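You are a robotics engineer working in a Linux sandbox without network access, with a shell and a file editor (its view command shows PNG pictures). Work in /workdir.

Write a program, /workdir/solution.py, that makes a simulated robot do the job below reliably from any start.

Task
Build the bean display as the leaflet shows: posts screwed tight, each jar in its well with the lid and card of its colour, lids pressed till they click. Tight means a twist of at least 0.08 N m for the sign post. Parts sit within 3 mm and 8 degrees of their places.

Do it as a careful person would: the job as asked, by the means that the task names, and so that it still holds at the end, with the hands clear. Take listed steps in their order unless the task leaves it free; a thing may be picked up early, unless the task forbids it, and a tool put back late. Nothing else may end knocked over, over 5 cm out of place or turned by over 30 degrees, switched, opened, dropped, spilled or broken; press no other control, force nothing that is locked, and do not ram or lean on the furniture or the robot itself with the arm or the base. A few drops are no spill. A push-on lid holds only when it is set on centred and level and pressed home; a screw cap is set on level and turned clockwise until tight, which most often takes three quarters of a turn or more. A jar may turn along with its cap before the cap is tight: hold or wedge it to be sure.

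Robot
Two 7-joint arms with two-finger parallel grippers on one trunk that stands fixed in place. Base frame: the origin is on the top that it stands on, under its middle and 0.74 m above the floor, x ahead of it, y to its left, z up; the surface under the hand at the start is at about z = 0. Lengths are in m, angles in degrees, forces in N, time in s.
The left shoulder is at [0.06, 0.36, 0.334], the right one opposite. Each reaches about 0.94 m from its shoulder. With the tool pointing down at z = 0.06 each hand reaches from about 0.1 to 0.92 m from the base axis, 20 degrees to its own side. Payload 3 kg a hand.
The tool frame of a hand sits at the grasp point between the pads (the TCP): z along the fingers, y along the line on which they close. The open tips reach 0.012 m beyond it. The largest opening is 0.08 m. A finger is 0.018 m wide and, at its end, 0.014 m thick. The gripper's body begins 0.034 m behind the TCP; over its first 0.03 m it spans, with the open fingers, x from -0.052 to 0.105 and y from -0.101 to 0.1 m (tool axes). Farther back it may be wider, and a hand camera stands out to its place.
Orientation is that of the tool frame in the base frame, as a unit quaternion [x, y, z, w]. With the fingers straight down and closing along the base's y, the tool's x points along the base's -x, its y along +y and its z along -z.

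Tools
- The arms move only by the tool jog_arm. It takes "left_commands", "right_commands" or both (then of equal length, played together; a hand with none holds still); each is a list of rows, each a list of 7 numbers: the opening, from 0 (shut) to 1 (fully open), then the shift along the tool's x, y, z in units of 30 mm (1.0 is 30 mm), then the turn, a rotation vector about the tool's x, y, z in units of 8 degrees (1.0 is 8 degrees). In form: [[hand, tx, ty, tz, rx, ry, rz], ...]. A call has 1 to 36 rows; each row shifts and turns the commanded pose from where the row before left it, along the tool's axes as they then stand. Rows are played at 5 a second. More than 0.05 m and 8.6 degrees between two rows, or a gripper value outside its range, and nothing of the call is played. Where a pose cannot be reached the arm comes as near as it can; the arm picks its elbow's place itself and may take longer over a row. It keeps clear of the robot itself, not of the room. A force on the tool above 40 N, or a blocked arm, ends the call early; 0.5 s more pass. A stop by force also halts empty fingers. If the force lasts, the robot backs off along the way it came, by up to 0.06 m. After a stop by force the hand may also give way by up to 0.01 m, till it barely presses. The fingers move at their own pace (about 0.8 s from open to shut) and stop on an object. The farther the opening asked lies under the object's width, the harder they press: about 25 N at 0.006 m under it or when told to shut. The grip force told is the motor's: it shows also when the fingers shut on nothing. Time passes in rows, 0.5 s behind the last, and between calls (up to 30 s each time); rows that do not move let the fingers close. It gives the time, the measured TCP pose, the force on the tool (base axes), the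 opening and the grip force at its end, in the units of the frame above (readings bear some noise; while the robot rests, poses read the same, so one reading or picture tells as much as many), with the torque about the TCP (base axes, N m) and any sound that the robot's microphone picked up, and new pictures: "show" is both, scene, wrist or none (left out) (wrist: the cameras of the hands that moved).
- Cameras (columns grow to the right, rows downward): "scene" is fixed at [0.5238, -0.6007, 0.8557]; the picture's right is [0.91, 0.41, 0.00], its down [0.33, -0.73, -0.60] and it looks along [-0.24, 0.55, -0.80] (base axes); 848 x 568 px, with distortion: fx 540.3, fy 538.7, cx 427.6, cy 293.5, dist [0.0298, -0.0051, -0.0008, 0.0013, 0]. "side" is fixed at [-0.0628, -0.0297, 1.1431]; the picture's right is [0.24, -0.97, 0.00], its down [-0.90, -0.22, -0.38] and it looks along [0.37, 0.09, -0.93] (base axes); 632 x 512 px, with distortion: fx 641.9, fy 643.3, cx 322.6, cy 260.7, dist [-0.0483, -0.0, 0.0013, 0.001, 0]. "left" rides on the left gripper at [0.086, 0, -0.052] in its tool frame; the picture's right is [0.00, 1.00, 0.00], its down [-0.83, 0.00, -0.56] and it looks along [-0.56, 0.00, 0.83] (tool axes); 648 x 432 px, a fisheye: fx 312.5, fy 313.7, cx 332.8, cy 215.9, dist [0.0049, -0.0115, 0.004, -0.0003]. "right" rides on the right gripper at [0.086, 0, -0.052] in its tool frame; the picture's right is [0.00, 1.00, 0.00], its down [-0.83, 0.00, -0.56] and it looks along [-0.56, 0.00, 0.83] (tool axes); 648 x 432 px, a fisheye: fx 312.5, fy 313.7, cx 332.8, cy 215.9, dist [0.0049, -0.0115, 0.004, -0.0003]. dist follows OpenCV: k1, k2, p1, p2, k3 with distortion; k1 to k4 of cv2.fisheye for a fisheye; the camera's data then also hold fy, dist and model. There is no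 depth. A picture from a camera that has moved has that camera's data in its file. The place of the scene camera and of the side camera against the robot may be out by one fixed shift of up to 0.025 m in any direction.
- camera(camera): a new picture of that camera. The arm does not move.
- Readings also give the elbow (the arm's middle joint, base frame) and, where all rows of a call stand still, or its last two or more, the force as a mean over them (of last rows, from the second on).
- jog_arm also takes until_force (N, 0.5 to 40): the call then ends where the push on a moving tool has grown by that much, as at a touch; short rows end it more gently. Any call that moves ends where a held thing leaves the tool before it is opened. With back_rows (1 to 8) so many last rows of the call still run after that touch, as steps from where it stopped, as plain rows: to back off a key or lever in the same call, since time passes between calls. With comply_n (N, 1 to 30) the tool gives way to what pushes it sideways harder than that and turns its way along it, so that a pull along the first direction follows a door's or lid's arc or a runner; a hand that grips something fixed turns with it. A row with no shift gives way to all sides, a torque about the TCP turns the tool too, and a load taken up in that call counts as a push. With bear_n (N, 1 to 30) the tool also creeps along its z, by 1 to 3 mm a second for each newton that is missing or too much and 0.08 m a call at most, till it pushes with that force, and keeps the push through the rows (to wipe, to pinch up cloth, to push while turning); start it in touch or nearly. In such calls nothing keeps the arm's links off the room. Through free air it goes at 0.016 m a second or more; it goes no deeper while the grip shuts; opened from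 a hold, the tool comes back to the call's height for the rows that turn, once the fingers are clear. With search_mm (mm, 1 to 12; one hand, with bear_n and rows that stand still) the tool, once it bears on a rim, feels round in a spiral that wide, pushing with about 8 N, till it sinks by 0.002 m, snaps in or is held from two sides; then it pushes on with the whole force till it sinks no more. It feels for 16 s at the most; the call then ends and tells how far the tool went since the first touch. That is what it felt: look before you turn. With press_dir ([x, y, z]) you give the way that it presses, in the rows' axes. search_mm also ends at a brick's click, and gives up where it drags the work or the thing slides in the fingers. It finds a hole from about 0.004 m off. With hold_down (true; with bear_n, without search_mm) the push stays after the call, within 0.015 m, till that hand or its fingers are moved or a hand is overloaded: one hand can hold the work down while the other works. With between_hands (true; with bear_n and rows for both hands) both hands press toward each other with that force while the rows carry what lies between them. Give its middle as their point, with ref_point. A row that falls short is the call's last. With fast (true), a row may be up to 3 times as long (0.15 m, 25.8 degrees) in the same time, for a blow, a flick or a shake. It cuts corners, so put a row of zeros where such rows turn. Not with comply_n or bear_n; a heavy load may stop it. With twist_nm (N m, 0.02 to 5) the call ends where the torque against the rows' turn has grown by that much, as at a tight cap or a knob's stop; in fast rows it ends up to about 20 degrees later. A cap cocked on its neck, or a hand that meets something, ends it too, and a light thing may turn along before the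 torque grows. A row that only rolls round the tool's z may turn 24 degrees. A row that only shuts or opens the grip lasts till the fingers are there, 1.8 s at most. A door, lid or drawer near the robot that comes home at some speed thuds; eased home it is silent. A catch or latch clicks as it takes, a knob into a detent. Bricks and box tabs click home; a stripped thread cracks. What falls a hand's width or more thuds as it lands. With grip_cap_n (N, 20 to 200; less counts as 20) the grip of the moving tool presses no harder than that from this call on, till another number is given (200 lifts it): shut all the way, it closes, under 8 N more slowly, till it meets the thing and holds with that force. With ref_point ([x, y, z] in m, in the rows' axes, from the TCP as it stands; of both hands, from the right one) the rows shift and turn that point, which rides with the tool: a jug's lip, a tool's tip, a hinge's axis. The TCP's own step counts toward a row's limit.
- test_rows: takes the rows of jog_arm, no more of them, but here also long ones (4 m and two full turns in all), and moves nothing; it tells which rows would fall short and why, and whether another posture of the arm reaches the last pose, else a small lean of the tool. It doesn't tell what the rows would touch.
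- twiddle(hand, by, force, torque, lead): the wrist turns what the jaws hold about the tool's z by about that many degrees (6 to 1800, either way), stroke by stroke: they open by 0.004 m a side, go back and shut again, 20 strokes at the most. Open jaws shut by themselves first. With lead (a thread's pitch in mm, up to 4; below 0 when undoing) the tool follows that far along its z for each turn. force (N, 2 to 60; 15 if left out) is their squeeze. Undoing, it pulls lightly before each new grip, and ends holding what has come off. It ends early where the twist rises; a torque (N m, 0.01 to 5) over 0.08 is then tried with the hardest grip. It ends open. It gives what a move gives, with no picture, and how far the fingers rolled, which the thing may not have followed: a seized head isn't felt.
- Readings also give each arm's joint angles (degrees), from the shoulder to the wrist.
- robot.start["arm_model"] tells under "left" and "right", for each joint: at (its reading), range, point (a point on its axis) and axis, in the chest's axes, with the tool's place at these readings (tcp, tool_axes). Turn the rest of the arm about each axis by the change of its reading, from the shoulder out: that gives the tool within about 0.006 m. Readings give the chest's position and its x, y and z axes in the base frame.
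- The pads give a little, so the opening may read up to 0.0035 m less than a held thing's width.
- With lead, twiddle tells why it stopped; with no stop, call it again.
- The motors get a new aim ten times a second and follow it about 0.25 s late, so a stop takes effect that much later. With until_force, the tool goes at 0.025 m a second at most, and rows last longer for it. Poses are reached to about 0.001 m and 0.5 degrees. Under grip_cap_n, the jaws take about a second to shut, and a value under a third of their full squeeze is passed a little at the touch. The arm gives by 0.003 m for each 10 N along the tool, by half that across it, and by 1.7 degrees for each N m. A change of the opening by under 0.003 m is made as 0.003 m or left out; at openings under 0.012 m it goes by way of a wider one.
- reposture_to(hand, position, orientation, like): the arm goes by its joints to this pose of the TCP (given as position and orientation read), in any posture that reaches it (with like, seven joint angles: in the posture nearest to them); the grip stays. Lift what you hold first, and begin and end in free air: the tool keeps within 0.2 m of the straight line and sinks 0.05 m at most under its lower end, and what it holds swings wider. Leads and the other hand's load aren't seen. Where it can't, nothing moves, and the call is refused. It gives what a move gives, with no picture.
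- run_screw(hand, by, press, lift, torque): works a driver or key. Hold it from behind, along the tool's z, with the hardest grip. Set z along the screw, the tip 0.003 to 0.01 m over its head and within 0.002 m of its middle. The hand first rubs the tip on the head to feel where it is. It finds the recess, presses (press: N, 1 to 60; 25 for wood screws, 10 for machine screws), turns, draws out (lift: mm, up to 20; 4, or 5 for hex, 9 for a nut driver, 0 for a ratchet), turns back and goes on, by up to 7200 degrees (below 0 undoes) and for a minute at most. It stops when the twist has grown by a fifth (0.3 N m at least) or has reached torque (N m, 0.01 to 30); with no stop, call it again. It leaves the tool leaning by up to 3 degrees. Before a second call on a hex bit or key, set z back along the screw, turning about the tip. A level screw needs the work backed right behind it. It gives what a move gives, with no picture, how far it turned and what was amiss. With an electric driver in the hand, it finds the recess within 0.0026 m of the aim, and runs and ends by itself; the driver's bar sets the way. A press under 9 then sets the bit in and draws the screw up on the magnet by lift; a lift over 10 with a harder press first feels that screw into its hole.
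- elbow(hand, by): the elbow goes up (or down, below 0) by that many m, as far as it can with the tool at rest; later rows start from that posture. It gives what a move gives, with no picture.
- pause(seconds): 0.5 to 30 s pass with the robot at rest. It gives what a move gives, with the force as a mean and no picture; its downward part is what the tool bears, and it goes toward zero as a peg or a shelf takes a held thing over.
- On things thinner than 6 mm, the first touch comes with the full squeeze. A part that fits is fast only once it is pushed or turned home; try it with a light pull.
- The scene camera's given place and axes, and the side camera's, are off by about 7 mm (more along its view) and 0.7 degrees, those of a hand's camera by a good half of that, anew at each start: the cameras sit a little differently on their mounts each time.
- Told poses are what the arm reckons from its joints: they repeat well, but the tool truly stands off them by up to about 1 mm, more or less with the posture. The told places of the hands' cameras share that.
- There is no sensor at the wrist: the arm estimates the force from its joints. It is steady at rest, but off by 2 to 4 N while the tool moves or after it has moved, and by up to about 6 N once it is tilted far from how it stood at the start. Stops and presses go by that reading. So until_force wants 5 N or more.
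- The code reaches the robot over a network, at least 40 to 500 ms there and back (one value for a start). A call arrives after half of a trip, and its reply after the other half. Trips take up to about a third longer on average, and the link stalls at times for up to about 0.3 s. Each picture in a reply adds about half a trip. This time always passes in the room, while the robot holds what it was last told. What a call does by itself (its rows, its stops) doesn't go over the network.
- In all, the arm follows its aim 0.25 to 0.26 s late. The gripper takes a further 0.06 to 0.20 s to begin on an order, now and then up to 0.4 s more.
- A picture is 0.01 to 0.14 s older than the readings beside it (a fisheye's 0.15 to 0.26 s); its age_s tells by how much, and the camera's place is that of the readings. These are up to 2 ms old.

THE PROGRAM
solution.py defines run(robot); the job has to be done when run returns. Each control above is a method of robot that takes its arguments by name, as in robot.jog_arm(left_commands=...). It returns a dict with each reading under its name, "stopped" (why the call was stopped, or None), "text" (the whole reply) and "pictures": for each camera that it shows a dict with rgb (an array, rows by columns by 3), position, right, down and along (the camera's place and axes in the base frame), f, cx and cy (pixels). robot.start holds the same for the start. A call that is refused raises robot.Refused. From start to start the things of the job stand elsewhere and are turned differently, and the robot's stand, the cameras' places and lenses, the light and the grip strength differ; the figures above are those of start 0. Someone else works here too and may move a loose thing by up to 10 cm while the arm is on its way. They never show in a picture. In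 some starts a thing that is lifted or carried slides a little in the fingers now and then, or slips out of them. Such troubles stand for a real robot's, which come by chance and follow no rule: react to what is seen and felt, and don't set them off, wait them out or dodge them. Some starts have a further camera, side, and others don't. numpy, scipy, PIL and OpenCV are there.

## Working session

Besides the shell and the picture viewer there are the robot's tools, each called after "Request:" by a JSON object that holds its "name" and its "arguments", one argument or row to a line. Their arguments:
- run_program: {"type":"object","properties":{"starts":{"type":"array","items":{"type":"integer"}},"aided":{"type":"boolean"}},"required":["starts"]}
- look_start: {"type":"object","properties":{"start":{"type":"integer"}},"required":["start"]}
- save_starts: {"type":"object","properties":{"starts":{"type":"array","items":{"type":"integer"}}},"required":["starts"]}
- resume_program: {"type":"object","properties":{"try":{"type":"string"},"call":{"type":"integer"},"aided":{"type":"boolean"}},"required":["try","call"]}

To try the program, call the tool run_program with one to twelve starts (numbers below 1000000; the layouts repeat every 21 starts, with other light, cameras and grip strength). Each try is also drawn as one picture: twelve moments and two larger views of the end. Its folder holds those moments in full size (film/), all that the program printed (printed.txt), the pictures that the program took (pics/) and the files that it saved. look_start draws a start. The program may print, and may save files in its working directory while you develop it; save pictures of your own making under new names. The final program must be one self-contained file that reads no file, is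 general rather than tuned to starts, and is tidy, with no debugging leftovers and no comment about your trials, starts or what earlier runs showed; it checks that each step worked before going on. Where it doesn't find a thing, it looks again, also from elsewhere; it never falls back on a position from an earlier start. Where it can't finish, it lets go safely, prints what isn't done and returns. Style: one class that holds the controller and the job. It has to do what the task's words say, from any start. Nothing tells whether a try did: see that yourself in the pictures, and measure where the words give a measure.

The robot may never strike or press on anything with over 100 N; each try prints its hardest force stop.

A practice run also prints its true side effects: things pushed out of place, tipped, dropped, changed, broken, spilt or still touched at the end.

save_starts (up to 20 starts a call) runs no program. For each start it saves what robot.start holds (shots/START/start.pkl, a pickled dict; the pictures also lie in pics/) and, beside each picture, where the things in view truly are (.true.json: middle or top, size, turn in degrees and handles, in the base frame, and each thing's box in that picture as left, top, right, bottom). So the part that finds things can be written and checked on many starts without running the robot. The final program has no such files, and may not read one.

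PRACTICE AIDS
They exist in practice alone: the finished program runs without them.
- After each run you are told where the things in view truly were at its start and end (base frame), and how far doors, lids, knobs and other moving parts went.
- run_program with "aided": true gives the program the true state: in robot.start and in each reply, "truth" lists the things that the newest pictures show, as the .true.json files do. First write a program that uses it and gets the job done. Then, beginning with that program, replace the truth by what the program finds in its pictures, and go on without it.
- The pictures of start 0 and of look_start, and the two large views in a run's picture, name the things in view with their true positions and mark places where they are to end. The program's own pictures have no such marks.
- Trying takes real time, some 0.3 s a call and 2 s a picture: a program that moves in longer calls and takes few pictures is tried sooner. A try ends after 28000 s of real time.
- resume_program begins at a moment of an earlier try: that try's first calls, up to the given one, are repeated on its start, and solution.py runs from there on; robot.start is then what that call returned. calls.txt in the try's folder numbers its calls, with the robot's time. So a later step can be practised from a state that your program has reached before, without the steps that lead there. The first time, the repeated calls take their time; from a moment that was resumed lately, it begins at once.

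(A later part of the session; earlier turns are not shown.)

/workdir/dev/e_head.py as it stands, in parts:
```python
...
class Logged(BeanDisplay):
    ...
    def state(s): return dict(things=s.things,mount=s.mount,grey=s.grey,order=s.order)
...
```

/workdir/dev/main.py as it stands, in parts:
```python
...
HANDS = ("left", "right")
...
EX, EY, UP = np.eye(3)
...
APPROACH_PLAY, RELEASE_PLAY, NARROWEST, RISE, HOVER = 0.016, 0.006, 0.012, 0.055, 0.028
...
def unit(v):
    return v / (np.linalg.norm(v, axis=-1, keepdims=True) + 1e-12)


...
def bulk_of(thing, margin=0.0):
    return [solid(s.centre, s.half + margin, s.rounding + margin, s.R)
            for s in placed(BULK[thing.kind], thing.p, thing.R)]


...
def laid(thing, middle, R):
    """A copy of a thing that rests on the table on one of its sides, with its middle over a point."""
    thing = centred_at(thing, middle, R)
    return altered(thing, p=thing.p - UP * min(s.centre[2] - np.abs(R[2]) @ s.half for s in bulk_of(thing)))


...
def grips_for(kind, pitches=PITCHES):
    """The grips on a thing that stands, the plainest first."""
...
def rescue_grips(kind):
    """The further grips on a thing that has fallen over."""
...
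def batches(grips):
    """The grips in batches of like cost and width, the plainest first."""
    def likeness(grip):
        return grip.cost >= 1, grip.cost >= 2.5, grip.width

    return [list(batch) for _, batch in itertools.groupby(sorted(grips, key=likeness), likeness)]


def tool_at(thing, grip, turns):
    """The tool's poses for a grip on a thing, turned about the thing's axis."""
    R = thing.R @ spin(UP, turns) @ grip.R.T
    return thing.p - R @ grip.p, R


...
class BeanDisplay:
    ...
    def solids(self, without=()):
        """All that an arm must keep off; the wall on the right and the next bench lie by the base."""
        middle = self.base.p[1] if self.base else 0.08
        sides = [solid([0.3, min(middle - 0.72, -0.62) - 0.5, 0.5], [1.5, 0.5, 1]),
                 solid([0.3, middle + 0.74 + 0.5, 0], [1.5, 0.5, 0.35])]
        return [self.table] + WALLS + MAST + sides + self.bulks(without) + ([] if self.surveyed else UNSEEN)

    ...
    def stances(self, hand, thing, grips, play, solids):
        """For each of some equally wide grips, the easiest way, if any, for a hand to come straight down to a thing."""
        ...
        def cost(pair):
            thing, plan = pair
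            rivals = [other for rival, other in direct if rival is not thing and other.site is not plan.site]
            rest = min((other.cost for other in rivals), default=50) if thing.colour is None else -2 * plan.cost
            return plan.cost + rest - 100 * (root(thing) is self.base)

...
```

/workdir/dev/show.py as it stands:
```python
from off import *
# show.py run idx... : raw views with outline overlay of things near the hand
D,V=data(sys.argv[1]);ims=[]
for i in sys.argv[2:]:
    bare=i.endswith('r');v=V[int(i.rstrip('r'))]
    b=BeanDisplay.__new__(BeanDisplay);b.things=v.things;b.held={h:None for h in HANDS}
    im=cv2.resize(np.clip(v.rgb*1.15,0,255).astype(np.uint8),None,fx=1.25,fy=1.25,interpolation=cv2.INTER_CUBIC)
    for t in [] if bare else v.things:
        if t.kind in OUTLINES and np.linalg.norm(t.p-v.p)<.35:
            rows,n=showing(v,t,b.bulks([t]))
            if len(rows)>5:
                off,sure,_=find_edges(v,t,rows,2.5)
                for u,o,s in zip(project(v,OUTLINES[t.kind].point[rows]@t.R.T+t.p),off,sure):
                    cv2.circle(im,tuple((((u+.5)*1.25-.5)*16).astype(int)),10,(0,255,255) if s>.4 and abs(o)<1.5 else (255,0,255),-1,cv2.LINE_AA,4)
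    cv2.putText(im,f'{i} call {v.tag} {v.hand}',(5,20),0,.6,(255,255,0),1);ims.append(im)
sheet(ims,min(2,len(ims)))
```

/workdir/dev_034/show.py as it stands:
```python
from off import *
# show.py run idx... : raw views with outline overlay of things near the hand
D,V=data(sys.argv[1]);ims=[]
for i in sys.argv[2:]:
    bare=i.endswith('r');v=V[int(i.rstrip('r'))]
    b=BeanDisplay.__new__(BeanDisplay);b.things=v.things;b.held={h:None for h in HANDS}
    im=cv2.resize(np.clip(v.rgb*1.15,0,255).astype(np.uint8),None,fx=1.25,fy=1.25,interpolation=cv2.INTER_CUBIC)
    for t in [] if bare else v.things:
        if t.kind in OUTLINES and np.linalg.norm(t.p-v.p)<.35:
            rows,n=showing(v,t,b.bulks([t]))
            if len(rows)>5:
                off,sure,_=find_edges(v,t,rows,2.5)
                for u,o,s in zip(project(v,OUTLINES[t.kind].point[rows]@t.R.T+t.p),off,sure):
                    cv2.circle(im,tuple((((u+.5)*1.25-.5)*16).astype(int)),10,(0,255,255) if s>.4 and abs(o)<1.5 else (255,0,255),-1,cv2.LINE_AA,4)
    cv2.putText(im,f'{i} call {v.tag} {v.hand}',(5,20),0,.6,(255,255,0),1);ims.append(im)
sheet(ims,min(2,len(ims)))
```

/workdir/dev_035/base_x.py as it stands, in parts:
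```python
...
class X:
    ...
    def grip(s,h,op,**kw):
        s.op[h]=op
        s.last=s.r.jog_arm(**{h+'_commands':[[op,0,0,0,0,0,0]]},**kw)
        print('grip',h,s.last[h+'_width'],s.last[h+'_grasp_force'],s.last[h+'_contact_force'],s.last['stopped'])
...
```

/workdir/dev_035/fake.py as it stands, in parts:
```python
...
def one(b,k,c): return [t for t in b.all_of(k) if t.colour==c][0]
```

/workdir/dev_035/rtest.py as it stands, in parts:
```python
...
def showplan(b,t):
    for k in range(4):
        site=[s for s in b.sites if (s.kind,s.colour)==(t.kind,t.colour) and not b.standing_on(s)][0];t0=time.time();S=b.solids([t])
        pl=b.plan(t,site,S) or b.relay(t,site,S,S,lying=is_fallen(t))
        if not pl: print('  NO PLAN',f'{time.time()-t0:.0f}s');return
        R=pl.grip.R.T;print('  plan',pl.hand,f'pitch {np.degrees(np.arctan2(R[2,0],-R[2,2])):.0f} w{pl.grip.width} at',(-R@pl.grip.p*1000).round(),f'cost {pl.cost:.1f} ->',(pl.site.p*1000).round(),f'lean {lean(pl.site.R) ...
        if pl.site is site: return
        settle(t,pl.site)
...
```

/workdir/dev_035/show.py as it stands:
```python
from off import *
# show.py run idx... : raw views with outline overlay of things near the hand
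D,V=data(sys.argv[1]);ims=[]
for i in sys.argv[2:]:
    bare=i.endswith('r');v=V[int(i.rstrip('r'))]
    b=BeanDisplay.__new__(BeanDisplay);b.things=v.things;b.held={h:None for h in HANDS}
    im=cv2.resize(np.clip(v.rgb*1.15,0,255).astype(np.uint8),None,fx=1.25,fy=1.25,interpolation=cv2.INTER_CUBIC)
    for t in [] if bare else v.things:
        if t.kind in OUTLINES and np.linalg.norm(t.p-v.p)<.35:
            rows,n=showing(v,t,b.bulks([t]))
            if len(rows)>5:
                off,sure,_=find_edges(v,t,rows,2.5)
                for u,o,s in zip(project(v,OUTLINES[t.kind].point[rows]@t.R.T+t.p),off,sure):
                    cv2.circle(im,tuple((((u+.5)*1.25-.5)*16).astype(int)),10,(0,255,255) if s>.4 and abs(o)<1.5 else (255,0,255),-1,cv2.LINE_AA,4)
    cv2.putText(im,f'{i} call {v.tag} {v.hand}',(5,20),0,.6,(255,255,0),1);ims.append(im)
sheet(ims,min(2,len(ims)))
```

View /workdir/runs/053_start125/film.png

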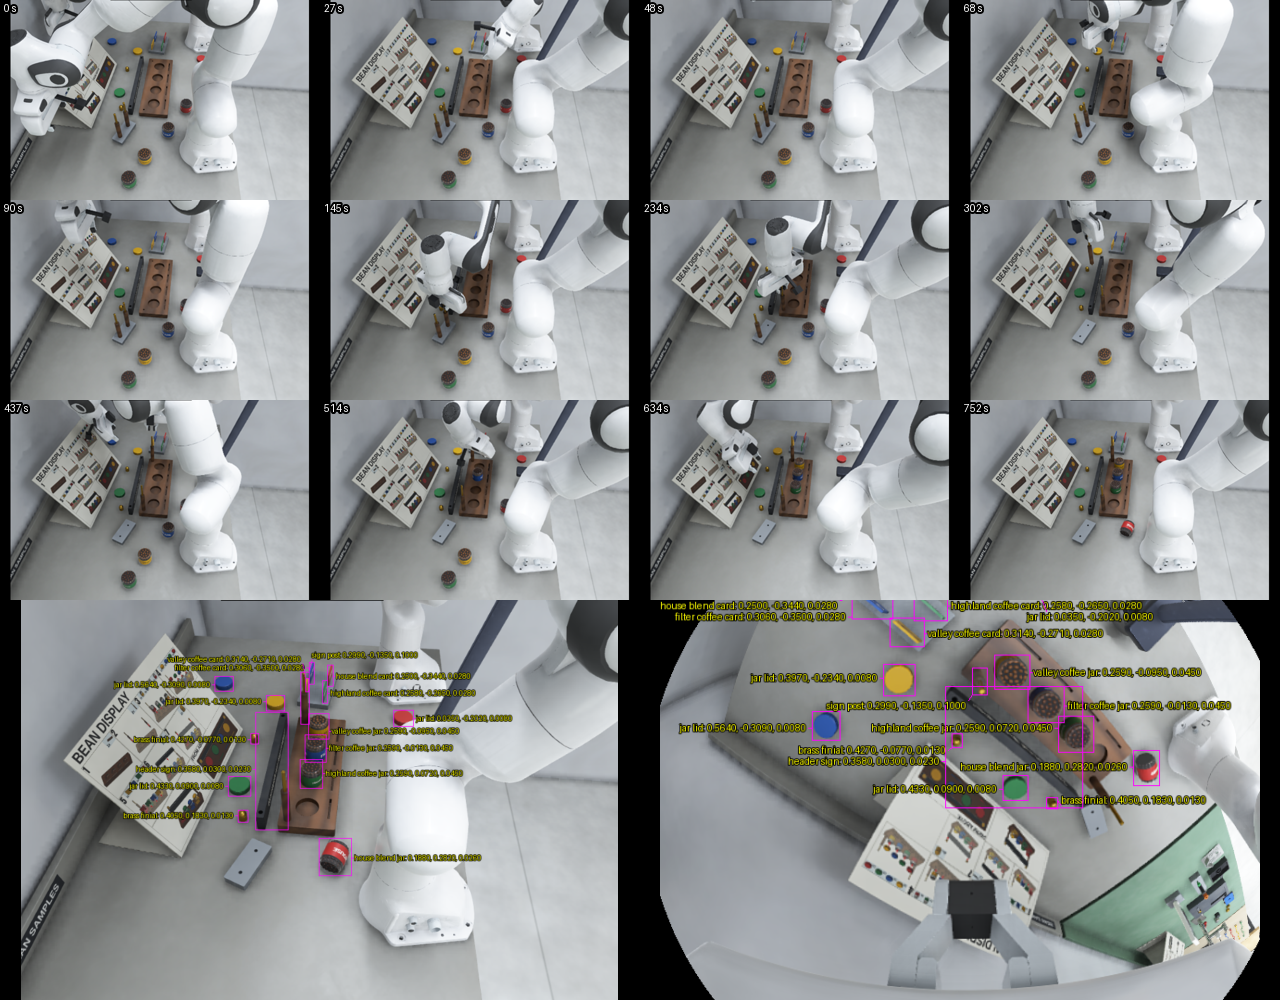

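```bash
cd /workdir/dev; sed -n 1,200p e_head.py | head -150; timeout 500 python3 rtest.py 053_start125 59 jar red
```

```text
import pickle, sys, traceback, time, base64, zlib
np.set_printoptions(precision=2,suppress=True,linewidth=200)
def mm(v): return (np.array(v)*1000).round(1)
def nm(t): return f"{t.colour or ''} {t.kind}".strip()
def rd(b,h,tag=''): print(f'  [{b.n}]',tag,'tcp',mm(b.pose(h)[0]),'F',b.push(h),'w',b.width(h),'grip',b.readings[h+'_grasp_force'])
class Logged(BeanDisplay):
    def __init__(s,robot):
        super().__init__(robot);s.shots=[];s.n=0;s.cks=0
    def call(s,control,**a):
        try: r=super().call(control,**a)
        except s.robot.Refused as e:
            print(f'   [{s.n}] REFUSED {control}',a.get('hand'),np.array(a.get('like',[])).round(),np.array(a.get('position',[])));raise
        s.n+=1
        if r.get('stopped'):
            h=a.get('hand') or ('left' if 'left_commands' in a else 'right')
            print(f'   [{s.n}] {control}',h,r['stopped'].split(';')[0].replace('the force on the tool changed by as much as was asked','FORCE'),mm(s.pose(h)[0]),s.push(h))
        if r.get('heard'): print(f'   [{s.n}] heard',r['heard'])
        if 'search_mm' in a or control=='twiddle': print('      ',{k:v for k,v in r.items() if not k.startswith(('left','right','chest','pictures','text','arm_model','truth','stopped'))})
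        return r
    def jog(s,hand,rows,**o):
        p,R=s.aim[hand]
        for shift,turn in rows: p,R=p+R@shift,R@turn_matrix(turn)
        r=super().jog(hand,rows,**o);q,S=s.pose(hand)
        if not r['stopped'] and 'bear_n' not in o and sys._getframe(1).f_code.co_name!='set_push' and (np.linalg.norm(q-p)>.003 or np.linalg.norm(turn_vector(S@R.T))>1.5):
            print(f'   [{s.n}] SHORT',hand,'by',mm(q-p),turn_vector(S@R.T),'at',mm(q),'q',s.joints(hand),'|',[l for l in r['text'].split('\n') if not l.startswith(('left_','right_','chest','clock')) and 'joints allow' not in l])
        return r
    def look(s,hand):
        v=super().look(hand);r=s.readings
        pic={**r['pictures'][hand],'rgb':None}
        s.in_hands()
        s.shots.append(dict(tag=str(s.n),cam=hand,pic=pic,read={k:x for k,x in r.items() if k not in('pictures','truth','arm_model')},truth=r.get('truth'),things=pickle.dumps(s.things),held={h:(None if t is None else [i for i,u in enumerate(s.things) if u is t][0]) for h,t in s.held.items()}))
        return v
    def sight(s,views,thing,*a):
        t=super().sight(views,thing,*a);who=sys._getframe(1).f_code.co_name
        if who!='track_base' or t.match<.7 or np.linalg.norm(t.p-thing.p)>.001: print(f'      #{len(s.shots)-1} {who} {nm(thing)} m{t.match:.2f} c{t.cover:.2f} d{mm(t.p-thing.p)} r{turn_vector(t.R@thing.R.T)}')
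        return t
    def sight_askew(s,views,thing,*a):
        t=super().sight_askew(views,thing,*a);f=sys._getframe(1);who=f.f_code.co_name
        if who=='sight_load': who=f.f_back.f_code.co_name
        c=t.p+t.R[:,2]*{'post':.072,'jar':.031,'lid':.0075,'card':.023,'sign':.0225,'finial':.013}[t.kind];e=''
        T=[u for sh in s.shots[-len(views):] for u in sh['truth'] or [] if u['name'].split()[-1]==t.kind and np.linalg.norm(u['centre']-c)<.04]
        if T: u=min(T,key=lambda u:np.linalg.norm(u['centre']-c));e=f' TRUE{mm(u["centre"]-c)} t{u["tilt"]}'
        print(f'      #{len(s.shots)-1} {who} v{len(views)} m{t.match:.2f} c{t.cover:.2f} d{mm(middle_of(t)-middle_of(thing))} r{np.linalg.norm(turn_vector(t.R@thing.R.T)):.1f} lean{lean(t.R):.1f}{e}')
        return t
    def seen_in(s,hand,site):
        r=super().seen_in(hand,site)
        if not r: print('   NOT SEEN IN',mm(middle_of(s.held[hand])-middle_of(site)))
        return r
    def finish(s,*a):
        r=super().finish(*a)
        if not r: print('   FINISH FALSE')
        return r
    def stow(s,*a):
        print('   STOW');return super().stow(*a)
    def carry_out(s,thing,plan,*a):
        ckpt(s)
        print(f'== {nm(thing)} {mm(thing.p)} -> {mm(plan.site.p)} {plan.hand} pitch {-np.degrees(np.arcsin(-plan.grip.R[0,2])):.0f} grip {mm(-plan.grip.R.T@plan.grip.p)} cost {plan.cost:.1f} t={s.readings["clock"]:.0f} cpu={time.process_time():.0f}')
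        r=super().carry_out(thing,plan,*a)
        if not r: print('   CARRY_OUT FAILED')
        return r
    drops={}
    def fumble(s,hand,when):
        t=s.held[hand]
        if t is not None and s.drops.get(t.kind,[None])[:1]==[when]:
            s.drops[t.kind].pop(0);print('   TEST DROP',nm(t),when,mm(s.pose(hand)[0]))
            s.set_opening(hand,HANDLING[t.kind].width+.008,rows=2);s.set_opening(hand,0,rows=2);return True
    def take(s,thing,stance):
        r=super().take(thing,stance)
        if not r: print('   NOT CAUGHT')
        if r: s.fumble(stance.hand,'rise')
        return r
    def hop(s,hand,*a):
        r=super().hop(hand,*a)
        return r and not s.fumble(hand,'hop')
    def lower(s,hand,site,p,R):
        r=super().lower(hand,site,p,R);print(f'   [{s.n}] lower',r,'off',mm(s.pose(hand)[0]-p),'F',s.push(hand),'w',s.width(hand));return r
    def bear(s,hand,force,**o):
        p=s.pose(hand)[0];r=super().bear(hand,force,**o);print(f'   [{s.n}] bear',force,o,'sank',mm(r-p[2]),'went',mm(s.pose(hand)[0]-p),'F',s.push(hand));return r
    def press_home(s,hand,card):
        r=super().press_home(hand,card);print('   press_home',r,'top',mm(card.p[2]+.046));return r
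    def relocate(s,thing):
        p=thing.p;print('   RELOCATE',nm(thing));super().relocate(thing);print('   FOUND',mm(thing.p-p),'lean',lean(thing.R).round(),round(thing.match,2))
    def drag(s,hand,host,point):
        p=host.p;super().drag(hand,host,point);print(f'   [{s.n}] DRAG',host.kind,mm(host.p-p),s.push(hand))
    def refind_base(s):
        p,h=s.base.p,heading(s.base.R);super().refind_base();print('   REFIND BASE',mm(s.base.p-p),heading(s.base.R)-h)
    def travel(s,hand,goal,*a):
        r=super().travel(hand,goal,*a)
        if not r: print('   TRAVEL FAILED',hand,a,goal.round(),'from',s.joints(hand).round(),'mate',s.joints(s.mate(hand)).round())
        return r
    def tr(b,card):
        c=middle_of(card);T=[u for u in b.readings.get('truth') or [] if u['name'].endswith('card')]
        if T: u=min(T,key=lambda u:np.linalg.norm(u['centre']-c));return f'TRUE{mm(u["centre"]-c)}'
    def shove(s,card):
        ckpt(s);print('SHOVE from',mm(middle_of(card)),bearing(card.R).round(),'tilt',np.degrees(np.arccos(min(1,abs(card.R[2,0])))).round(),s.tr(card));super().shove(card)
    def scoop(s,card,st):
        print('SCOOP from',mm(middle_of(card)),bearing(card.R).round(),s.tr(card));return super().scoop(card,st)
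    def stroke(s,face,shifts,*a):
        st=super().stroke(face,shifts,*a);p,R=st.p[-1],st.R[-1];p0,R0=tool_at(face,st.grip,st.turn)
        print('  stroke',st.hand,'pitch',round(180-lean(R)),len(st.p),'of',len(shifts)-1,'by',mm(p-p0),'turn',heading(R@R0.T).round(),'cost',round(st.cost,1),st.above.round());return st
    def set_push(s,hand,force):
        if sys._getframe(1).f_code.co_name=='shove': rd(s,hand,'rubbed')
        super().set_push(hand,force)
    def state(s): return dict(things=s.things,mount=s.mount,grey=s.grey,order=s.order)
    def dump(s):
        pickle.dump(dict(shots=s.shots[:60],**s.state()),open('data.pkl','wb'))
        for i in range(60,len(s.shots),60): pickle.dump(s.shots[i:i+60],open(f'more_{i:04d}.pkl','wb'))
def ckpt(b,name=None):
    d={k:v for k,v in b.__dict__.items() if k not in('robot','shots','readings')}
    d['readings']={k:v for k,v in b.readings.items() if k not in('pictures','truth','arm_model')}
    pickle.dump((b.n,d),open(f'ck_{name or b.n}.pkl','wb'));print('-- ckpt',name or b.n,end=' ')
def restore(robot,blob):
    n,d=pickle.loads(zlib.decompress(base64.b64decode(blob)))
    b=Logged.__new__(Logged);b.balked={h:[] for h in HANDS};b.table=table_from(-.088);b.__dict__.update(d);b.robot=robot;b.shots=[];b.n=n;return b
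def guarded(robot,f):
    out=sys.stdout;sys.stdout=open('log.txt','w',buffering=1);t0=time.process_time()
    b=restore(robot,STATE) if 'STATE' in globals() else Logged(robot)
    try: f(b)
    except Exception:
        traceback.print_exc(file=sys.stdout);print(traceback.format_exc().strip().split('\n')[-1],file=out)
    b.dump();sys.stdout=out;print(len(b.shots),'pics;',b.n,'calls; cpu',round(time.process_time()-t0),'clock',b.readings['clock'],'MB',__import__('resource').getrusage(0).ru_maxrss//1024)
053_start125 2 False 0s 
053_start125 3 False 3s 
053_start125 4 False 6s Traceback (most recent call last):
  File "/workdir/dev/rtest.py", line 35, in <module>
    r=replay(sys.argv[1],int(sys.argv[2]),*sys.argv[3:])
  File "/workdir/dev/rtest.py", line 22, in replay
    t0=time.time();ok=b.recognise(V[-8:],t);print(run,len(V),ok,f'{time.time()-t0:.0f}s',report(t,V) if ok else '',flush=True)
                                                                                         ~~~~~~^^^^^
  File "/workdir/dev/rtest.py", line 13, in report
    c=t.p+t.R[:,2]*HALF[t.kind];T=[u for v in V[-2:] for u in v.truth if u['name'].split()[-1]==t.kind]
                                                              ^^^^^^^
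TypeError: 'NoneType' object is not iterable
```

```bash
cd /workdir/dev; cat e_lib.py | head -120; cat e_all.py; cat e_mix.py; tail -30 ../runs/053_start125/log.txt | cut -c1-140
```

```text
def run(robot):
    def f(b):
        try:
            if not b.surveyed:
                b.survey();ckpt(b,'survey');print(b.order,[(mm(m[:3]),m[3:]) for m in b.mount.values()])
                for t in b.things: print(nm(t),mm(t.p),round(heading(t.R),1),round(t.match,2),round(t.cover,1))
            if not b.sites: b.lay_out()
            if b.open_sites('post'): b.make_room()
            b.assemble()
            ckpt(b,'end');print('DONE')
        finally:
            b.withdraw()
    guarded(robot,f)
def run(robot):
    rng=np.random.default_rng(int(robot.start['pictures']['scene']['f']*10) if 'pictures' in robot.start and 'scene' in robot.start['pictures'] else 0)
    def f(b):
        try:
            if not b.surveyed:
                b.drops={k:[str(rng.choice(['rise','hop']))] for k in('post','jar','lid','finial')};print(b.drops)
                b.survey();ckpt(b,'survey');print(b.order,[(mm(m[:3]),m[3:]) for m in b.mount.values()])
                for t in b.things: print(nm(t),mm(t.p),round(heading(t.R),1),round(t.match,2),round(t.cover,1))
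            if not b.sites: b.lay_out()
            if b.open_sites('post'): b.make_room()
            for k in('post','jar','lid','sign','finial'):
                if k in('sign','finial') and b.open_sites('post') or k=='finial' and b.open_sites('sign'): continue
                if k=='lid': b.sites=[s for s in b.sites if s.kind!='lid' or s.host.thing]
                try: b.do_step(k)
                except RuntimeError as e: print('STEP FAILED',k,e);b.withdraw()
            ckpt(b,'end');print('DONE')
        finally:
            b.withdraw()
    guarded(robot,f)
      #62 confirms red jar m0.00 c0.50 d[0. 0. 0.] r[0. 0. 0.]
      #62 confirms red jar m0.00 c1.00 d[0. 0. 0.] r[0. 0. 0.]
      #63 confirms red jar m0.00 c1.02 d[0. 0. 0.] r[0. 0. 0.]
      #63 confirms red jar m0.00 c2.00 d[0. 0. 0.] r[0. 0. 0.]
      #63 review finial m1.00 c1.00 d[ 0.1 -0.6  0. ] r[0. 0. 0.]
      #63 review finial m0.96 c3.00 d[ 0.1 -0.4  0. ] r[0. 0. 0.]
      #63 review sign m0.87 c2.42 d[-0.2 -0.3  0. ] r[0. 0. 0.]
      #63 review red lid m1.00 c1.00 d[-0.3 -0.2  0. ] r[0. 0. 0.]
      #63 review green lid m0.98 c3.00 d[-0.1 -0.1  0. ] r[0. 0. 0.]
      #63 review blue lid m1.00 c0.27 d[ 0.1 -0.9  0. ] r[0. 0. 0.]
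      #63 review yellow lid m0.00 c0.00 d[0. 0. 0.] r[0. 0. 0.]
      #63 review red card m0.00 c0.00 d[0. 0. 0.] r[0. 0. 0.]
      #63 review green card m0.00 c0.00 d[0. 0. 0.] r[0. 0. 0.]
      #63 review blue card m0.00 c0.00 d[0. 0. 0.] r[0. 0. 0.]
      #63 review yellow card m0.00 c0.00 d[0. 0. 0.] r[0. 0. 0.]
   FOUND [-80.5  95.9  25.4] lean 90.0 0.0
   CARRY_OUT FAILED
Traceback (most recent call last):
  File "solution.py", line 2341, in guarded
    try: f(b)
         ~^^^
  File "solution.py", line 2354, in f
    b.assemble()
    ~~~~~~~~~~^^
  File "solution.py", line 2196, in assemble
    self.do_step(kind)
    ~~~~~~~~~~~~^^^^^^
  File "solution.py", line 2190, in do_step
    raise RuntimeError(f"no way was found to seat each {kind}")
RuntimeError: no way was found to seat each jar
```

```bash
cd /workdir/dev; sed -i 's/for u in v.truth if/for u in v.truth or [] if/' rtest.py; timeout 500 python3 rtest.py 053_start125 59 jar red; grep -n "#59\|#60\|#61" ../runs/053_start125/log.txt | head; python3 show.py 053_start125 59r 60r 61r 62r 63r
```

```text
053_start125 2 False 0s 
053_start125 3 False 2s 
053_start125 4 False 5s 
053_start125 5 True 8s jar c[188. 281.  25.] lean 90 axis [0.3  0.95 0.  ]
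  review 0s []
  NO PLAN 7s
```

View /workdir/dev/out/a.png

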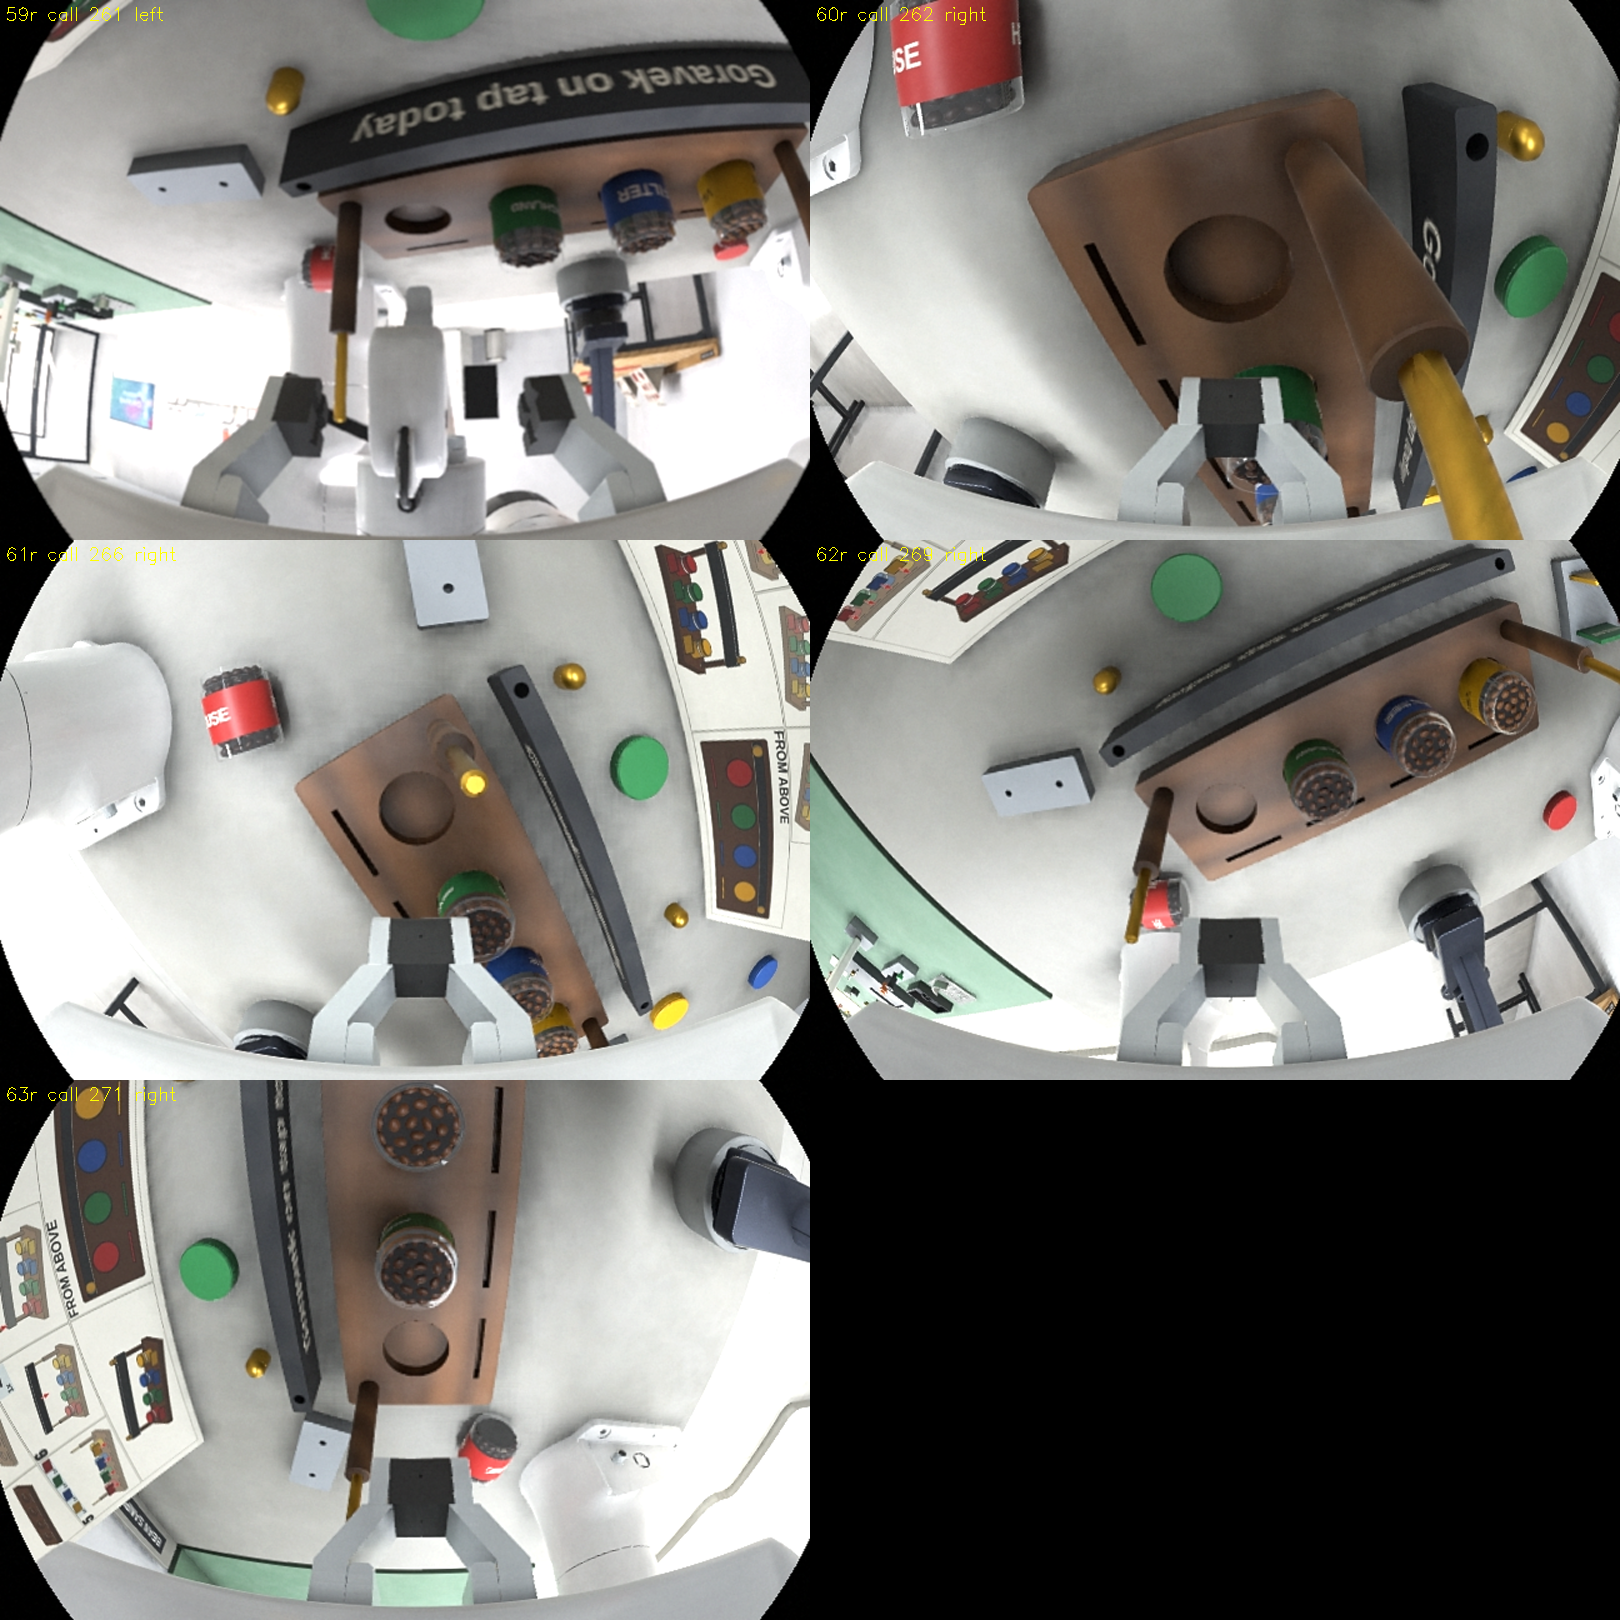

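```bash
cd /workdir/dev; sed -n 1,135p p1_geom.py; grep -n "^def " p1_geom.py | sed -n 1,100p | cut -c1-90
```

```text
"""Builds the bean display: posts, jars, lids, cards, header sign and finials, in the leaflet's order.

Things are found with the hand cameras, which are calibrated on the display's base. Every grasp and
every way is planned against a model of the arms and of all that stands on the table. Lengths are in
metres and angles in degrees. A thing's frame has its origin in the middle of its underside, z up.
"""
import functools
import heapq
import itertools
from types import SimpleNamespace as Record

import cv2
import numpy as np
from scipy.ndimage import gaussian_filter1d, minimum_filter
from scipy.optimize import least_squares
from scipy.spatial.transform import Rotation

HANDS = ("left", "right")
SIDE = {"left": 1, "right": -1}
COLOURS = ("red", "green", "blue", "yellow")
STEPS = ("post", "jar", "lid", "card", "sign", "finial")
EX, EY, UP = np.eye(3)
FULL_OPENING = 0.08
CAMERA_AT = np.array([0.086, 0.0, -0.052])
CAMERA_ALONG = np.array([-0.562, 0.0, 0.827])
FOLDED = np.array([0.0, -25, 0, 130, 0, 75, 0])
# Drawn up like this, an arm swings past the mast.
TUCKED = np.array([[turn, -50, 0, 110, 0, 100, -45] for turn in (0, 130)])
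# From a wrist that is rolled farther over than this, a load cannot be brought away upright.
WRIST_ROLL = 120
MOST_STRAIN = 3.0
# A way is checked each time that the hand, out to its radius, has moved by this step.
HAND_RADIUS, CHECK_STEP = 0.12, 0.012

# The base, in its own frame: x toward its back, y to the left.
BASE_TOP = 0.028
BASE_HALF = (0.064, 0.185)
HOLE_X, HOLE_Y, HOLE_RADIUS = 0.044, 0.165, 0.0033
WELL_X, WELL_RADIUS, WELL_DEPTH = 0.004, 0.0265, 0.014
SLOT_X, SLOT_HALF, SLOT_DEPTH = -0.047, (0.0025, 0.029), 0.014
STATIONS = (0.126, 0.042, -0.042, -0.126)

# The loose parts.
STUD, WOOD, PIN = 0.010, 0.095, 0.058
WOOD_RADIUS, PIN_RADIUS, CHAMFER = 0.009, 0.004, 0.0018
JAR_RADIUS, JAR_HEIGHT, LABEL = 0.0254, 0.062, (0.014, 0.047)
LID_RADIUS, LID_HEIGHT, LID_DEPTH = 0.026, 0.015, 0.010
FINIAL_RADIUS, FINIAL_HEIGHT, FINIAL_DEPTH = 0.010, 0.026, 0.013
CARD_HALF, SIGN_HALF = (0.002, 0.028, 0.023), (0.009, 0.18, 0.0225)
SIGN_HOLE_RADIUS = 0.005
HOLDER_TOP, RACK_FLOOR = 0.018, 0.005

# The coloured discs of the leaflet's view from above.
DISC_RADIUS, DISC_HEIGHT, DISC_PITCH, LEAFLET_LEAN = 0.0118, 0.0467, 0.0417, 33
DISCS_AT = np.array([0.026, -0.102, 0.0])

# How each kind is handled: its width between the pads; how deep it goes into its seat, and how far short
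# of that it may stop; the turns that leave it the same; the heights and shifts at which it may be gripped.
ROUND, FLAT = np.arange(0, 360, 15), np.array([0, 180])
HANDLING = {kind: Record(**dict(zip(("width", "depth", "short", "turns", "heights", "shifts"), row)))
            for kind, row in {
    "post": (2 * PIN_RADIUS, STUD, 0.005, ROUND, (0.136,), (0, 0.008, -0.008)),
    "jar": (2 * JAR_RADIUS, WELL_DEPTH, 0.003, ROUND, (0.043, 0.049), (0,)),
    "lid": (2 * LID_RADIUS, LID_DEPTH, 0.005, ROUND, (0.0145,), (0, 0.007, -0.007)),
    "card": (2 * CARD_HALF[0], SLOT_DEPTH, 0.002, FLAT, (0.044, 0.049), (0, 0.012, -0.012, 0.022, -0.022)),
    "sign": (2 * SIGN_HALF[0], PIN, 0.003, FLAT, (0.038, 0.044, 0.0495), (0, 0.01, -0.01, 0.02, -0.02)),
    "finial": (2 * FINIAL_RADIUS, FINIAL_DEPTH, 0.004, ROUND, (0.0155, 0.022), (0, 0.004, -0.004, 0.0075, -0.0075)),
    "well": (0.016, WELL_DEPTH, 0.002, ROUND, (0.018,), (0,)),
    "face": (0.016, 0.0, 0.0, FLAT, (0.0,), (0,)),
}.items()}
PITCHES = (0, 15, -15, 30, -30, 42, -42, 52)
# What has fallen over may be gripped at further pitches, at these heights and widths, or from end to
# end: by its length, with the tool so far off its axis.
SIDEWAYS = (66, 78, 90, -58, -74, 147, -128)
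ACROSS = {"post": ((0.115, 2 * PIN_RADIUS), *((height, 2 * WOOD_RADIUS) for height in (0.075, 0.045, 0.02))),
          "jar": ((0.028, 2 * JAR_RADIUS),), "lid": ((-0.002, 2 * LID_RADIUS),)}
ENDWISE = {"jar": (JAR_HEIGHT, (0, 0.014)), "finial": (FINIAL_HEIGHT, (0.006,))}
# How much more an odd grip costs for these kinds; the costs from which a slot, or a plan, is worth avoiding.
FUSSY = {"post": 4, "finial": 3}
AWKWARD_SLOT, AWKWARD_PLAN = 7, 12
# The lids leave the fingers no room to open lower down, so a card slides the last of its way by itself.
CARD_SLIDE = 0.007
# A card that lies flat is pressed so far from its bottom and dragged until so much of it juts out over the
# table's edge. The fingers go down so far beyond it, so wide open, and tip it up by this angle as they shut.
FACE, DRAG_FORCE, JUT, BEYOND, SCOOP_PLAY, SCOOP = 0.02, 10, 0.017, 0.014, 0.066, 30
# The pitches at which the fingertips have a purchase on it; an arm that is folded farther does not press evenly.
DRAG_PITCHES, DRAG_ELBOW = (0, 15, -15, 28, -28), 163
# Room that the fingers leave, and how high over a seat's mouth the hand travels and takes its aim.
APPROACH_PLAY, RELEASE_PLAY, NARROWEST, RISE, HOVER = 0.016, 0.006, 0.012, 0.055, 0.028
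# A load that has moved farther than this in the fingers has slid; it is looked for at these depths.
SLID, SLIDES = 0.005, (-0.01, 0, 0.011, 0.022)
TIGHT, THREAD_PITCH, THREAD_TURN, CLICK_FORCES = 0.08, 1.0, 1000, (16, 23, 30)
# Where a post's stud feels for its hole, along and across the pads.
PECKS = [0.0006 * np.sqrt(k) * np.array([1.4 * np.cos(2.4 * k), 0.7 * np.sin(2.4 * k), 0]) for k in range(18)]
# How far the arm gives for each newton, and how far the rack or the base may be slid out of the robot's way.
GIVE, SHIFT, MOST_SHIFT = 0.0003, 0.032, 0.042
PEDESTALS = np.array([[0.06, 0.36, 0], [0.06, -0.36, 0]])

WANTED = [("post", None, 2), ("finial", None, 2), ("sign", None, 1),
          *((kind, colour, 1) for kind in ("jar", "lid", "card", "disc") for colour in COLOURS)]


# ---------------------------------------------------------------------------------------- geometry

def unit(v):
    return v / (np.linalg.norm(v, axis=-1, keepdims=True) + 1e-12)


def spin(axis, degrees):
    """The rotation matrices about an axis by one or many angles."""
    angles = np.radians(np.asarray(degrees, float))[..., None, None]
    x, y, z = axis
    cross = np.array([[0, -z, y], [z, 0, -x], [-y, x, 0]])
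    return np.eye(3) + np.sin(angles) * cross + (1 - np.cos(angles)) * (cross @ cross)


def turn_vector(matrices):
    return Rotation.from_matrix(matrices).as_rotvec(degrees=True)


def turn_matrix(vectors):
    return Rotation.from_rotvec(vectors, degrees=True).as_matrix()


def levelled(R, axis=UP):
    """R after the least turn that brings its given axis upright."""
    now = R @ axis
    cross = np.cross(now, UP)
    angle = np.degrees(np.arctan2(np.linalg.norm(cross, axis=-1), now[..., 2]))
    return turn_matrix(unit(cross) * angle[..., None]) @ R


def lean(R):
    return np.degrees(np.arccos(np.clip(R[..., 2, 2], -1, 1)))

105:def unit(v):
109:def spin(axis, degrees):
117:def turn_vector(matrices):
121:def turn_matrix(vectors):
125:def levelled(R, axis=UP):
133:def lean(R):
137:def heading(R):
141:def bearing(R):
146:def pointing_down(yaw=0.0, pitch=0.0):
151:def solid(centre, half, rounding=0.0, R=np.eye(3)):
156:def cylinder(radius, low, high, x=0.0, y=0.0):
160:def table_from(edge):
164:def placed(solids, p, R):
168:def stacked(solids):
174:def part(kind, p, R=np.eye(3), colour=None):
180:def distance_to(body, points):
188:def gap_to(solids, centres, radii, enough=0.06):
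200:def gap_between(centres, radii, others, other_radii):
207:def balls_in(low, high, radius):
214:def balls_along(start, end, radius, count):
219:def hand_balls(hand, opening):
267:def bulk_of(thing, margin=0.0):
272:def balls_of(kind):
277:def middle_of(thing):
281:def centred_at(thing, middle, R):
286:def laid(thing, middle, R):
292:def is_fallen(thing):
296:def is_propped(thing):
301:def tipped_up(card):
306:def is_shallow(thing, grip):
311:def apart(a, b):
316:def settle(thing, site):
320:def is_in(thing, site):
327:def altered(original, **changes):
331:def root(thing):
336:def off_robot(point):
341:def midway(things, lengthwise):
347:def grip_at(place, R, width, cost):
352:def grips_for(kind, pitches=PITCHES):
363:def rescue_grips(kind):
374:def batches(grips):
382:def tool_at(thing, grip, turns):
390:def arm_from(start, hand):
413:def link_motions(arm, q):
426:def tool_pose(arm, q):
431:def link_balls(arm, q):
436:def solve_arm(arm, q, p, R, rounds=30, ease=True):
461:def seed_postures(arm, hand, p, R):
475:def strain(arm, q):
```

```bash
cd /workdir/dev; sed -n 219,388p p1_geom.py
```

```text
def hand_balls(hand, opening):
    """The gripper, its camera and the last link, in the tool frame."""
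    pad = opening / 2
    finger = np.vstack([balls_in([-0.009, pad, -0.006], [0.009, pad + 0.0145, 0.012], 0.0025),
                        balls_in([-0.010, pad + 0.004, -0.015], [0.010, pad + 0.020, -0.007], 0.004),
                        balls_in([-0.010, pad + 0.002, -0.034], [0.010, pad + 0.026, -0.017], 0.004)])
    ring = spin(UP, np.arange(0, 360, 30)) @ [0.036, 0.0, -0.114]
    camera = np.array(list(itertools.product((-0.0085, 0.0085), repeat=3))) @ spin(EY, 34) + [0.093, 0, -0.062]
    return np.vstack([finger, finger * [1, -1, 1, 1], np.c_[ring, np.full(len(ring), 0.009)],
                      np.c_[camera, np.full(len(camera), 0.0065)],
                      balls_in([-0.021, -0.103, -0.046], [0.021, 0.103, -0.034], 0.006),
                      balls_along([0, -0.082, -0.058], [0, 0.082, -0.058], 0.023, 9),
                      balls_along([0, -0.078, -0.094], [0, 0.078, -0.094], 0.026, 8),
                      balls_in([-0.055, -0.018, -0.080], [-0.031, 0.018, -0.042], 0.006),
                      balls_along([0.035, 0, -0.090], [0.07, 0, -0.073], 0.009, 3),
                      [[0.093, 0, -0.062, 0.015], [0, 0, -0.088, 0.034], [0, 0, -0.150, 0.045],
                       [0, SIDE[hand] * 0.062, -0.130, 0.032]]])


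# What each kind of thing takes up, in its own frame.
BULK = {
    "base": [solid([0, 0, BASE_TOP / 2], [*BASE_HALF, BASE_TOP / 2], 0.004)],
    "post": [cylinder(WOOD_RADIUS, -STUD, WOOD), cylinder(PIN_RADIUS, WOOD, WOOD + PIN)],
    "jar": [cylinder(JAR_RADIUS, 0, JAR_HEIGHT)],
    "lid": [cylinder(LID_RADIUS, 0, LID_HEIGHT)],
    "card": [solid([0, 0, CARD_HALF[2]], CARD_HALF)],
    "sign": [solid([0, 0, SIGN_HALF[2]], SIGN_HALF)],
    "finial": [cylinder(FINIAL_RADIUS, 0, FINIAL_HEIGHT)],
    "well": [cylinder(WELL_RADIUS, 0, WELL_DEPTH)],
    "face": [cylinder(CARD_HALF[2], 0, 0)],
    "holder": [solid([0, 0, HOLDER_TOP / 2], [0.023, 0.052, HOLDER_TOP / 2])],
    "rack": [solid([0, 0, 0.008], [0.045, 0.082, 0.008])],
    "leaflet": [solid([0.086, 0, 0.127], [0.005, 0.215, 0.156], R=spin(EY, 33)),
                solid([0.13, 0, 0.03], [0.07, 0.215, 0.03])],
}
# The walls ahead and behind; the robot's mast, and the berth that it gives its arms' feet.
WALLS = [solid([1.215, 0, 0.5], [0.5, 1.5, 1]), solid([-0.95, 0, 0.5], [0.5, 1.5, 1])]
MAST = [cylinder(0.052, 0, 0.07), cylinder(0.04, 0, 0.09), solid([-0.02, 0, 0.096], [0.094, 0.028, 0.013], 0.005),
        solid([-0.09, 0, 0.55], [0.021, 0.021, 0.47], 0.021, spin(EY, -11.3))]
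FEET = [piece for x, y, _ in PEDESTALS for piece in (
    cylinder(0.101, 0, 0.158, x, y), cylinder(0.076, 0, 0.3, x, y), cylinder(0.092, 0.2, 0.42, x, y),
    solid([x - 0.078, y, 0.02], [0.085, 0.102, 0.02], 0.01))]
# Round the outer side of its foot an arm is too cramped to work, and the other does not reach.
NOOKS = [cylinder(0.15, 0, 0.158, x, y + 0.05 * np.sign(y)) for x, y, _ in PEDESTALS]
# Until the table has been surveyed, anything may stand here.
UNSEEN = [solid([0.35, 0, 0.09], [0.4, 0.9, 0.09]), solid([0.67, 0, 0.135], [0.1, 0.9, 0.135])]


def bulk_of(thing, margin=0.0):
    return [solid(s.centre, s.half + margin, s.rounding + margin, s.R)
            for s in placed(BULK[thing.kind], thing.p, thing.R)]


def balls_of(kind):
    """Balls that stand for a thing, in its own frame."""
    return np.vstack([balls_in(s.centre - s.half, s.centre + s.half, max(s.half.min(), 0.005)) for s in BULK[kind]])


def middle_of(thing):
    return thing.p + thing.R @ BULK[thing.kind][-1].centre


def centred_at(thing, middle, R):
    """A copy of a thing, loose, with its middle at a point."""
    return altered(thing, p=middle - R @ BULK[thing.kind][-1].centre, R=R, sunk=0.0, host=None)


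def laid(thing, middle, R):
    """A copy of a thing that rests on the table on one of its sides, with its middle over a point."""
    thing = centred_at(thing, middle, R)
    return altered(thing, p=thing.p - UP * min(s.centre[2] - np.abs(R[2]) @ s.half for s in bulk_of(thing)))


def is_fallen(thing):
    return lean(thing.R) > 25


def is_propped(thing):
    """Whether a thing is on none of its sides, and so must lean on another."""
    return np.abs(thing.R[2]).max() < np.cos(np.radians(8))


def tipped_up(card):
    """A card that juts out over the table's edge, as the fingers will hold it, but drawn farther out."""
    return altered(card, p=card.p + BEYOND * card.R[:, 2], R=spin(UP, bearing(card.R)) @ spin(EY, 90 - SCOOP))


def is_shallow(thing, grip):
    """Whether a grip has a card by no more than its rim."""
    return thing.kind == "card" and -grip.p @ grip.R[:, 2] > 2 * CARD_HALF[2]


def apart(a, b):
    """How far two poses are apart, with a turn counted at a lever of 5 cm."""
    return np.linalg.norm(a.p - b.p) + 0.05 * np.radians(np.linalg.norm(turn_vector(a.R @ b.R.T)))


def settle(thing, site):
    thing.p, thing.R, thing.sunk, thing.host = site.p, site.R, site.sunk, site.host


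def is_in(thing, site):
    """Whether a thing is straight in a site's seat, if not yet quite home."""
    off = middle_of(thing) - middle_of(site)
    high = HANDLING[site.kind].short + 0.002 + CARD_SLIDE * (site.kind == "card")
    return np.linalg.norm(off[:2]) < 0.004 and off[2] < high and lean(site.R.T @ thing.R) < 6


def altered(original, **changes):
    return Record(**{**vars(original), **changes})


def root(thing):
    """What a thing sits on in the end, short of the table."""
    return thing if thing.host is None else root(thing.host)


def off_robot(point):
    """The level direction away from the nearest of the robot's mast and pedestals."""
    return unit(min([point * [1, 1, 0], *((point - PEDESTALS) * [1, 1, 0])], key=np.linalg.norm))


def midway(things, lengthwise):
    """The pose on the table amid some things, with its y along the given direction."""
    return (np.mean([thing.p for thing in things], 0) * [1, 1, 0],
            spin(UP, np.degrees(np.arctan2(-lengthwise[0], lengthwise[1]))))


def grip_at(place, R, width, cost):
    """A grip, as the thing's pose in the tool frame, from the tool's pose in the thing's."""
    return Record(p=-R.T @ place, R=R.T, width=width, cost=cost)


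def grips_for(kind, pitches=PITCHES):
    """The grips on a thing that stands, the plainest first."""
    how, grips = HANDLING[kind], []
    for height, shift, pitch in itertools.product(how.heights, how.shifts, pitches):
        R = pointing_down(90, pitch)
        lowest = 0.0025 + 0.012 * abs(R[2, 2]) + 0.009 * abs(R[2, 0])
        cost = abs(pitch) / 20 + abs(shift) / (max(how.shifts) or 1) * 0.8 + abs(height - how.heights[0]) / 0.007
        grips.append(grip_at([0, shift, max(height, lowest)], R, how.width, cost * FUSSY.get(kind, 1)))
    return sorted(grips, key=lambda grip: grip.cost)


def rescue_grips(kind):
    """The further grips on a thing that has fallen over."""
    length, offsets = ENDWISE.get(kind, (0, ()))
    grips = [altered(grip, cost=3 + grip.cost / 8) for grip in grips_for(kind, SIDEWAYS)]
    for (height, width), shift, pitch in itertools.product(ACROSS.get(kind, ()), (0.008, -0.008), (-42, *SIDEWAYS)):
        grips.append(grip_at([0, shift, height], pointing_down(90, pitch), width, 6))
    for offset, pitch in itertools.product(offsets, PITCHES):
        grips.append(grip_at([offset, 0, length / 2], spin(EY, 90) @ pointing_down(90, pitch), length, 7))
    return grips


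def batches(grips):
    """The grips in batches of like cost and width, the plainest first."""
    def likeness(grip):
        return grip.cost >= 1, grip.cost >= 2.5, grip.width

    return [list(batch) for _, batch in itertools.groupby(sorted(grips, key=likeness), likeness)]


def tool_at(thing, grip, turns):
    """The tool's poses for a grip on a thing, turned about the thing's axis."""
    R = thing.R @ spin(UP, turns) @ grip.R.T
    return thing.p - R @ grip.p, R


# -------------------------------------------------------------------------------------- kinematics
```

```bash
cd /workdir/dev; cat > j125.py <<'E'
from rtest import *
b=state('053_start125',245);t=one(b,'jar','red')
ax=unit(np.array([.3,.95,0]));R=np.c_[np.cross(UP,ax),UP,ax];R=R*[np.sign(np.linalg.det(R)),1,1]
s=laid(t,np.array([.188,.281,0]),R);t.p,t.R=s.p,s.R
S=b.solids([t])
for g in batches(grips_for('jar')+rescue_grips('jar')):
    for h in HANDS:
        for st in b.stances(h,t,g,APPROACH_PLAY,S+bulk_of(t)):
            p,R=tool_at(t,st.grip,st.turn);G=st.grip.R.T
            print(h,st.grip.width,'z in jar',G[:,2].round(2),'at',(-G@st.grip.p*1000).round(),'tool z',R[:,2],'cost',st.cost.round(1))
showplan(b,t)
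E
python3 j125.py
```

```text
  NO PLAN 6s
```

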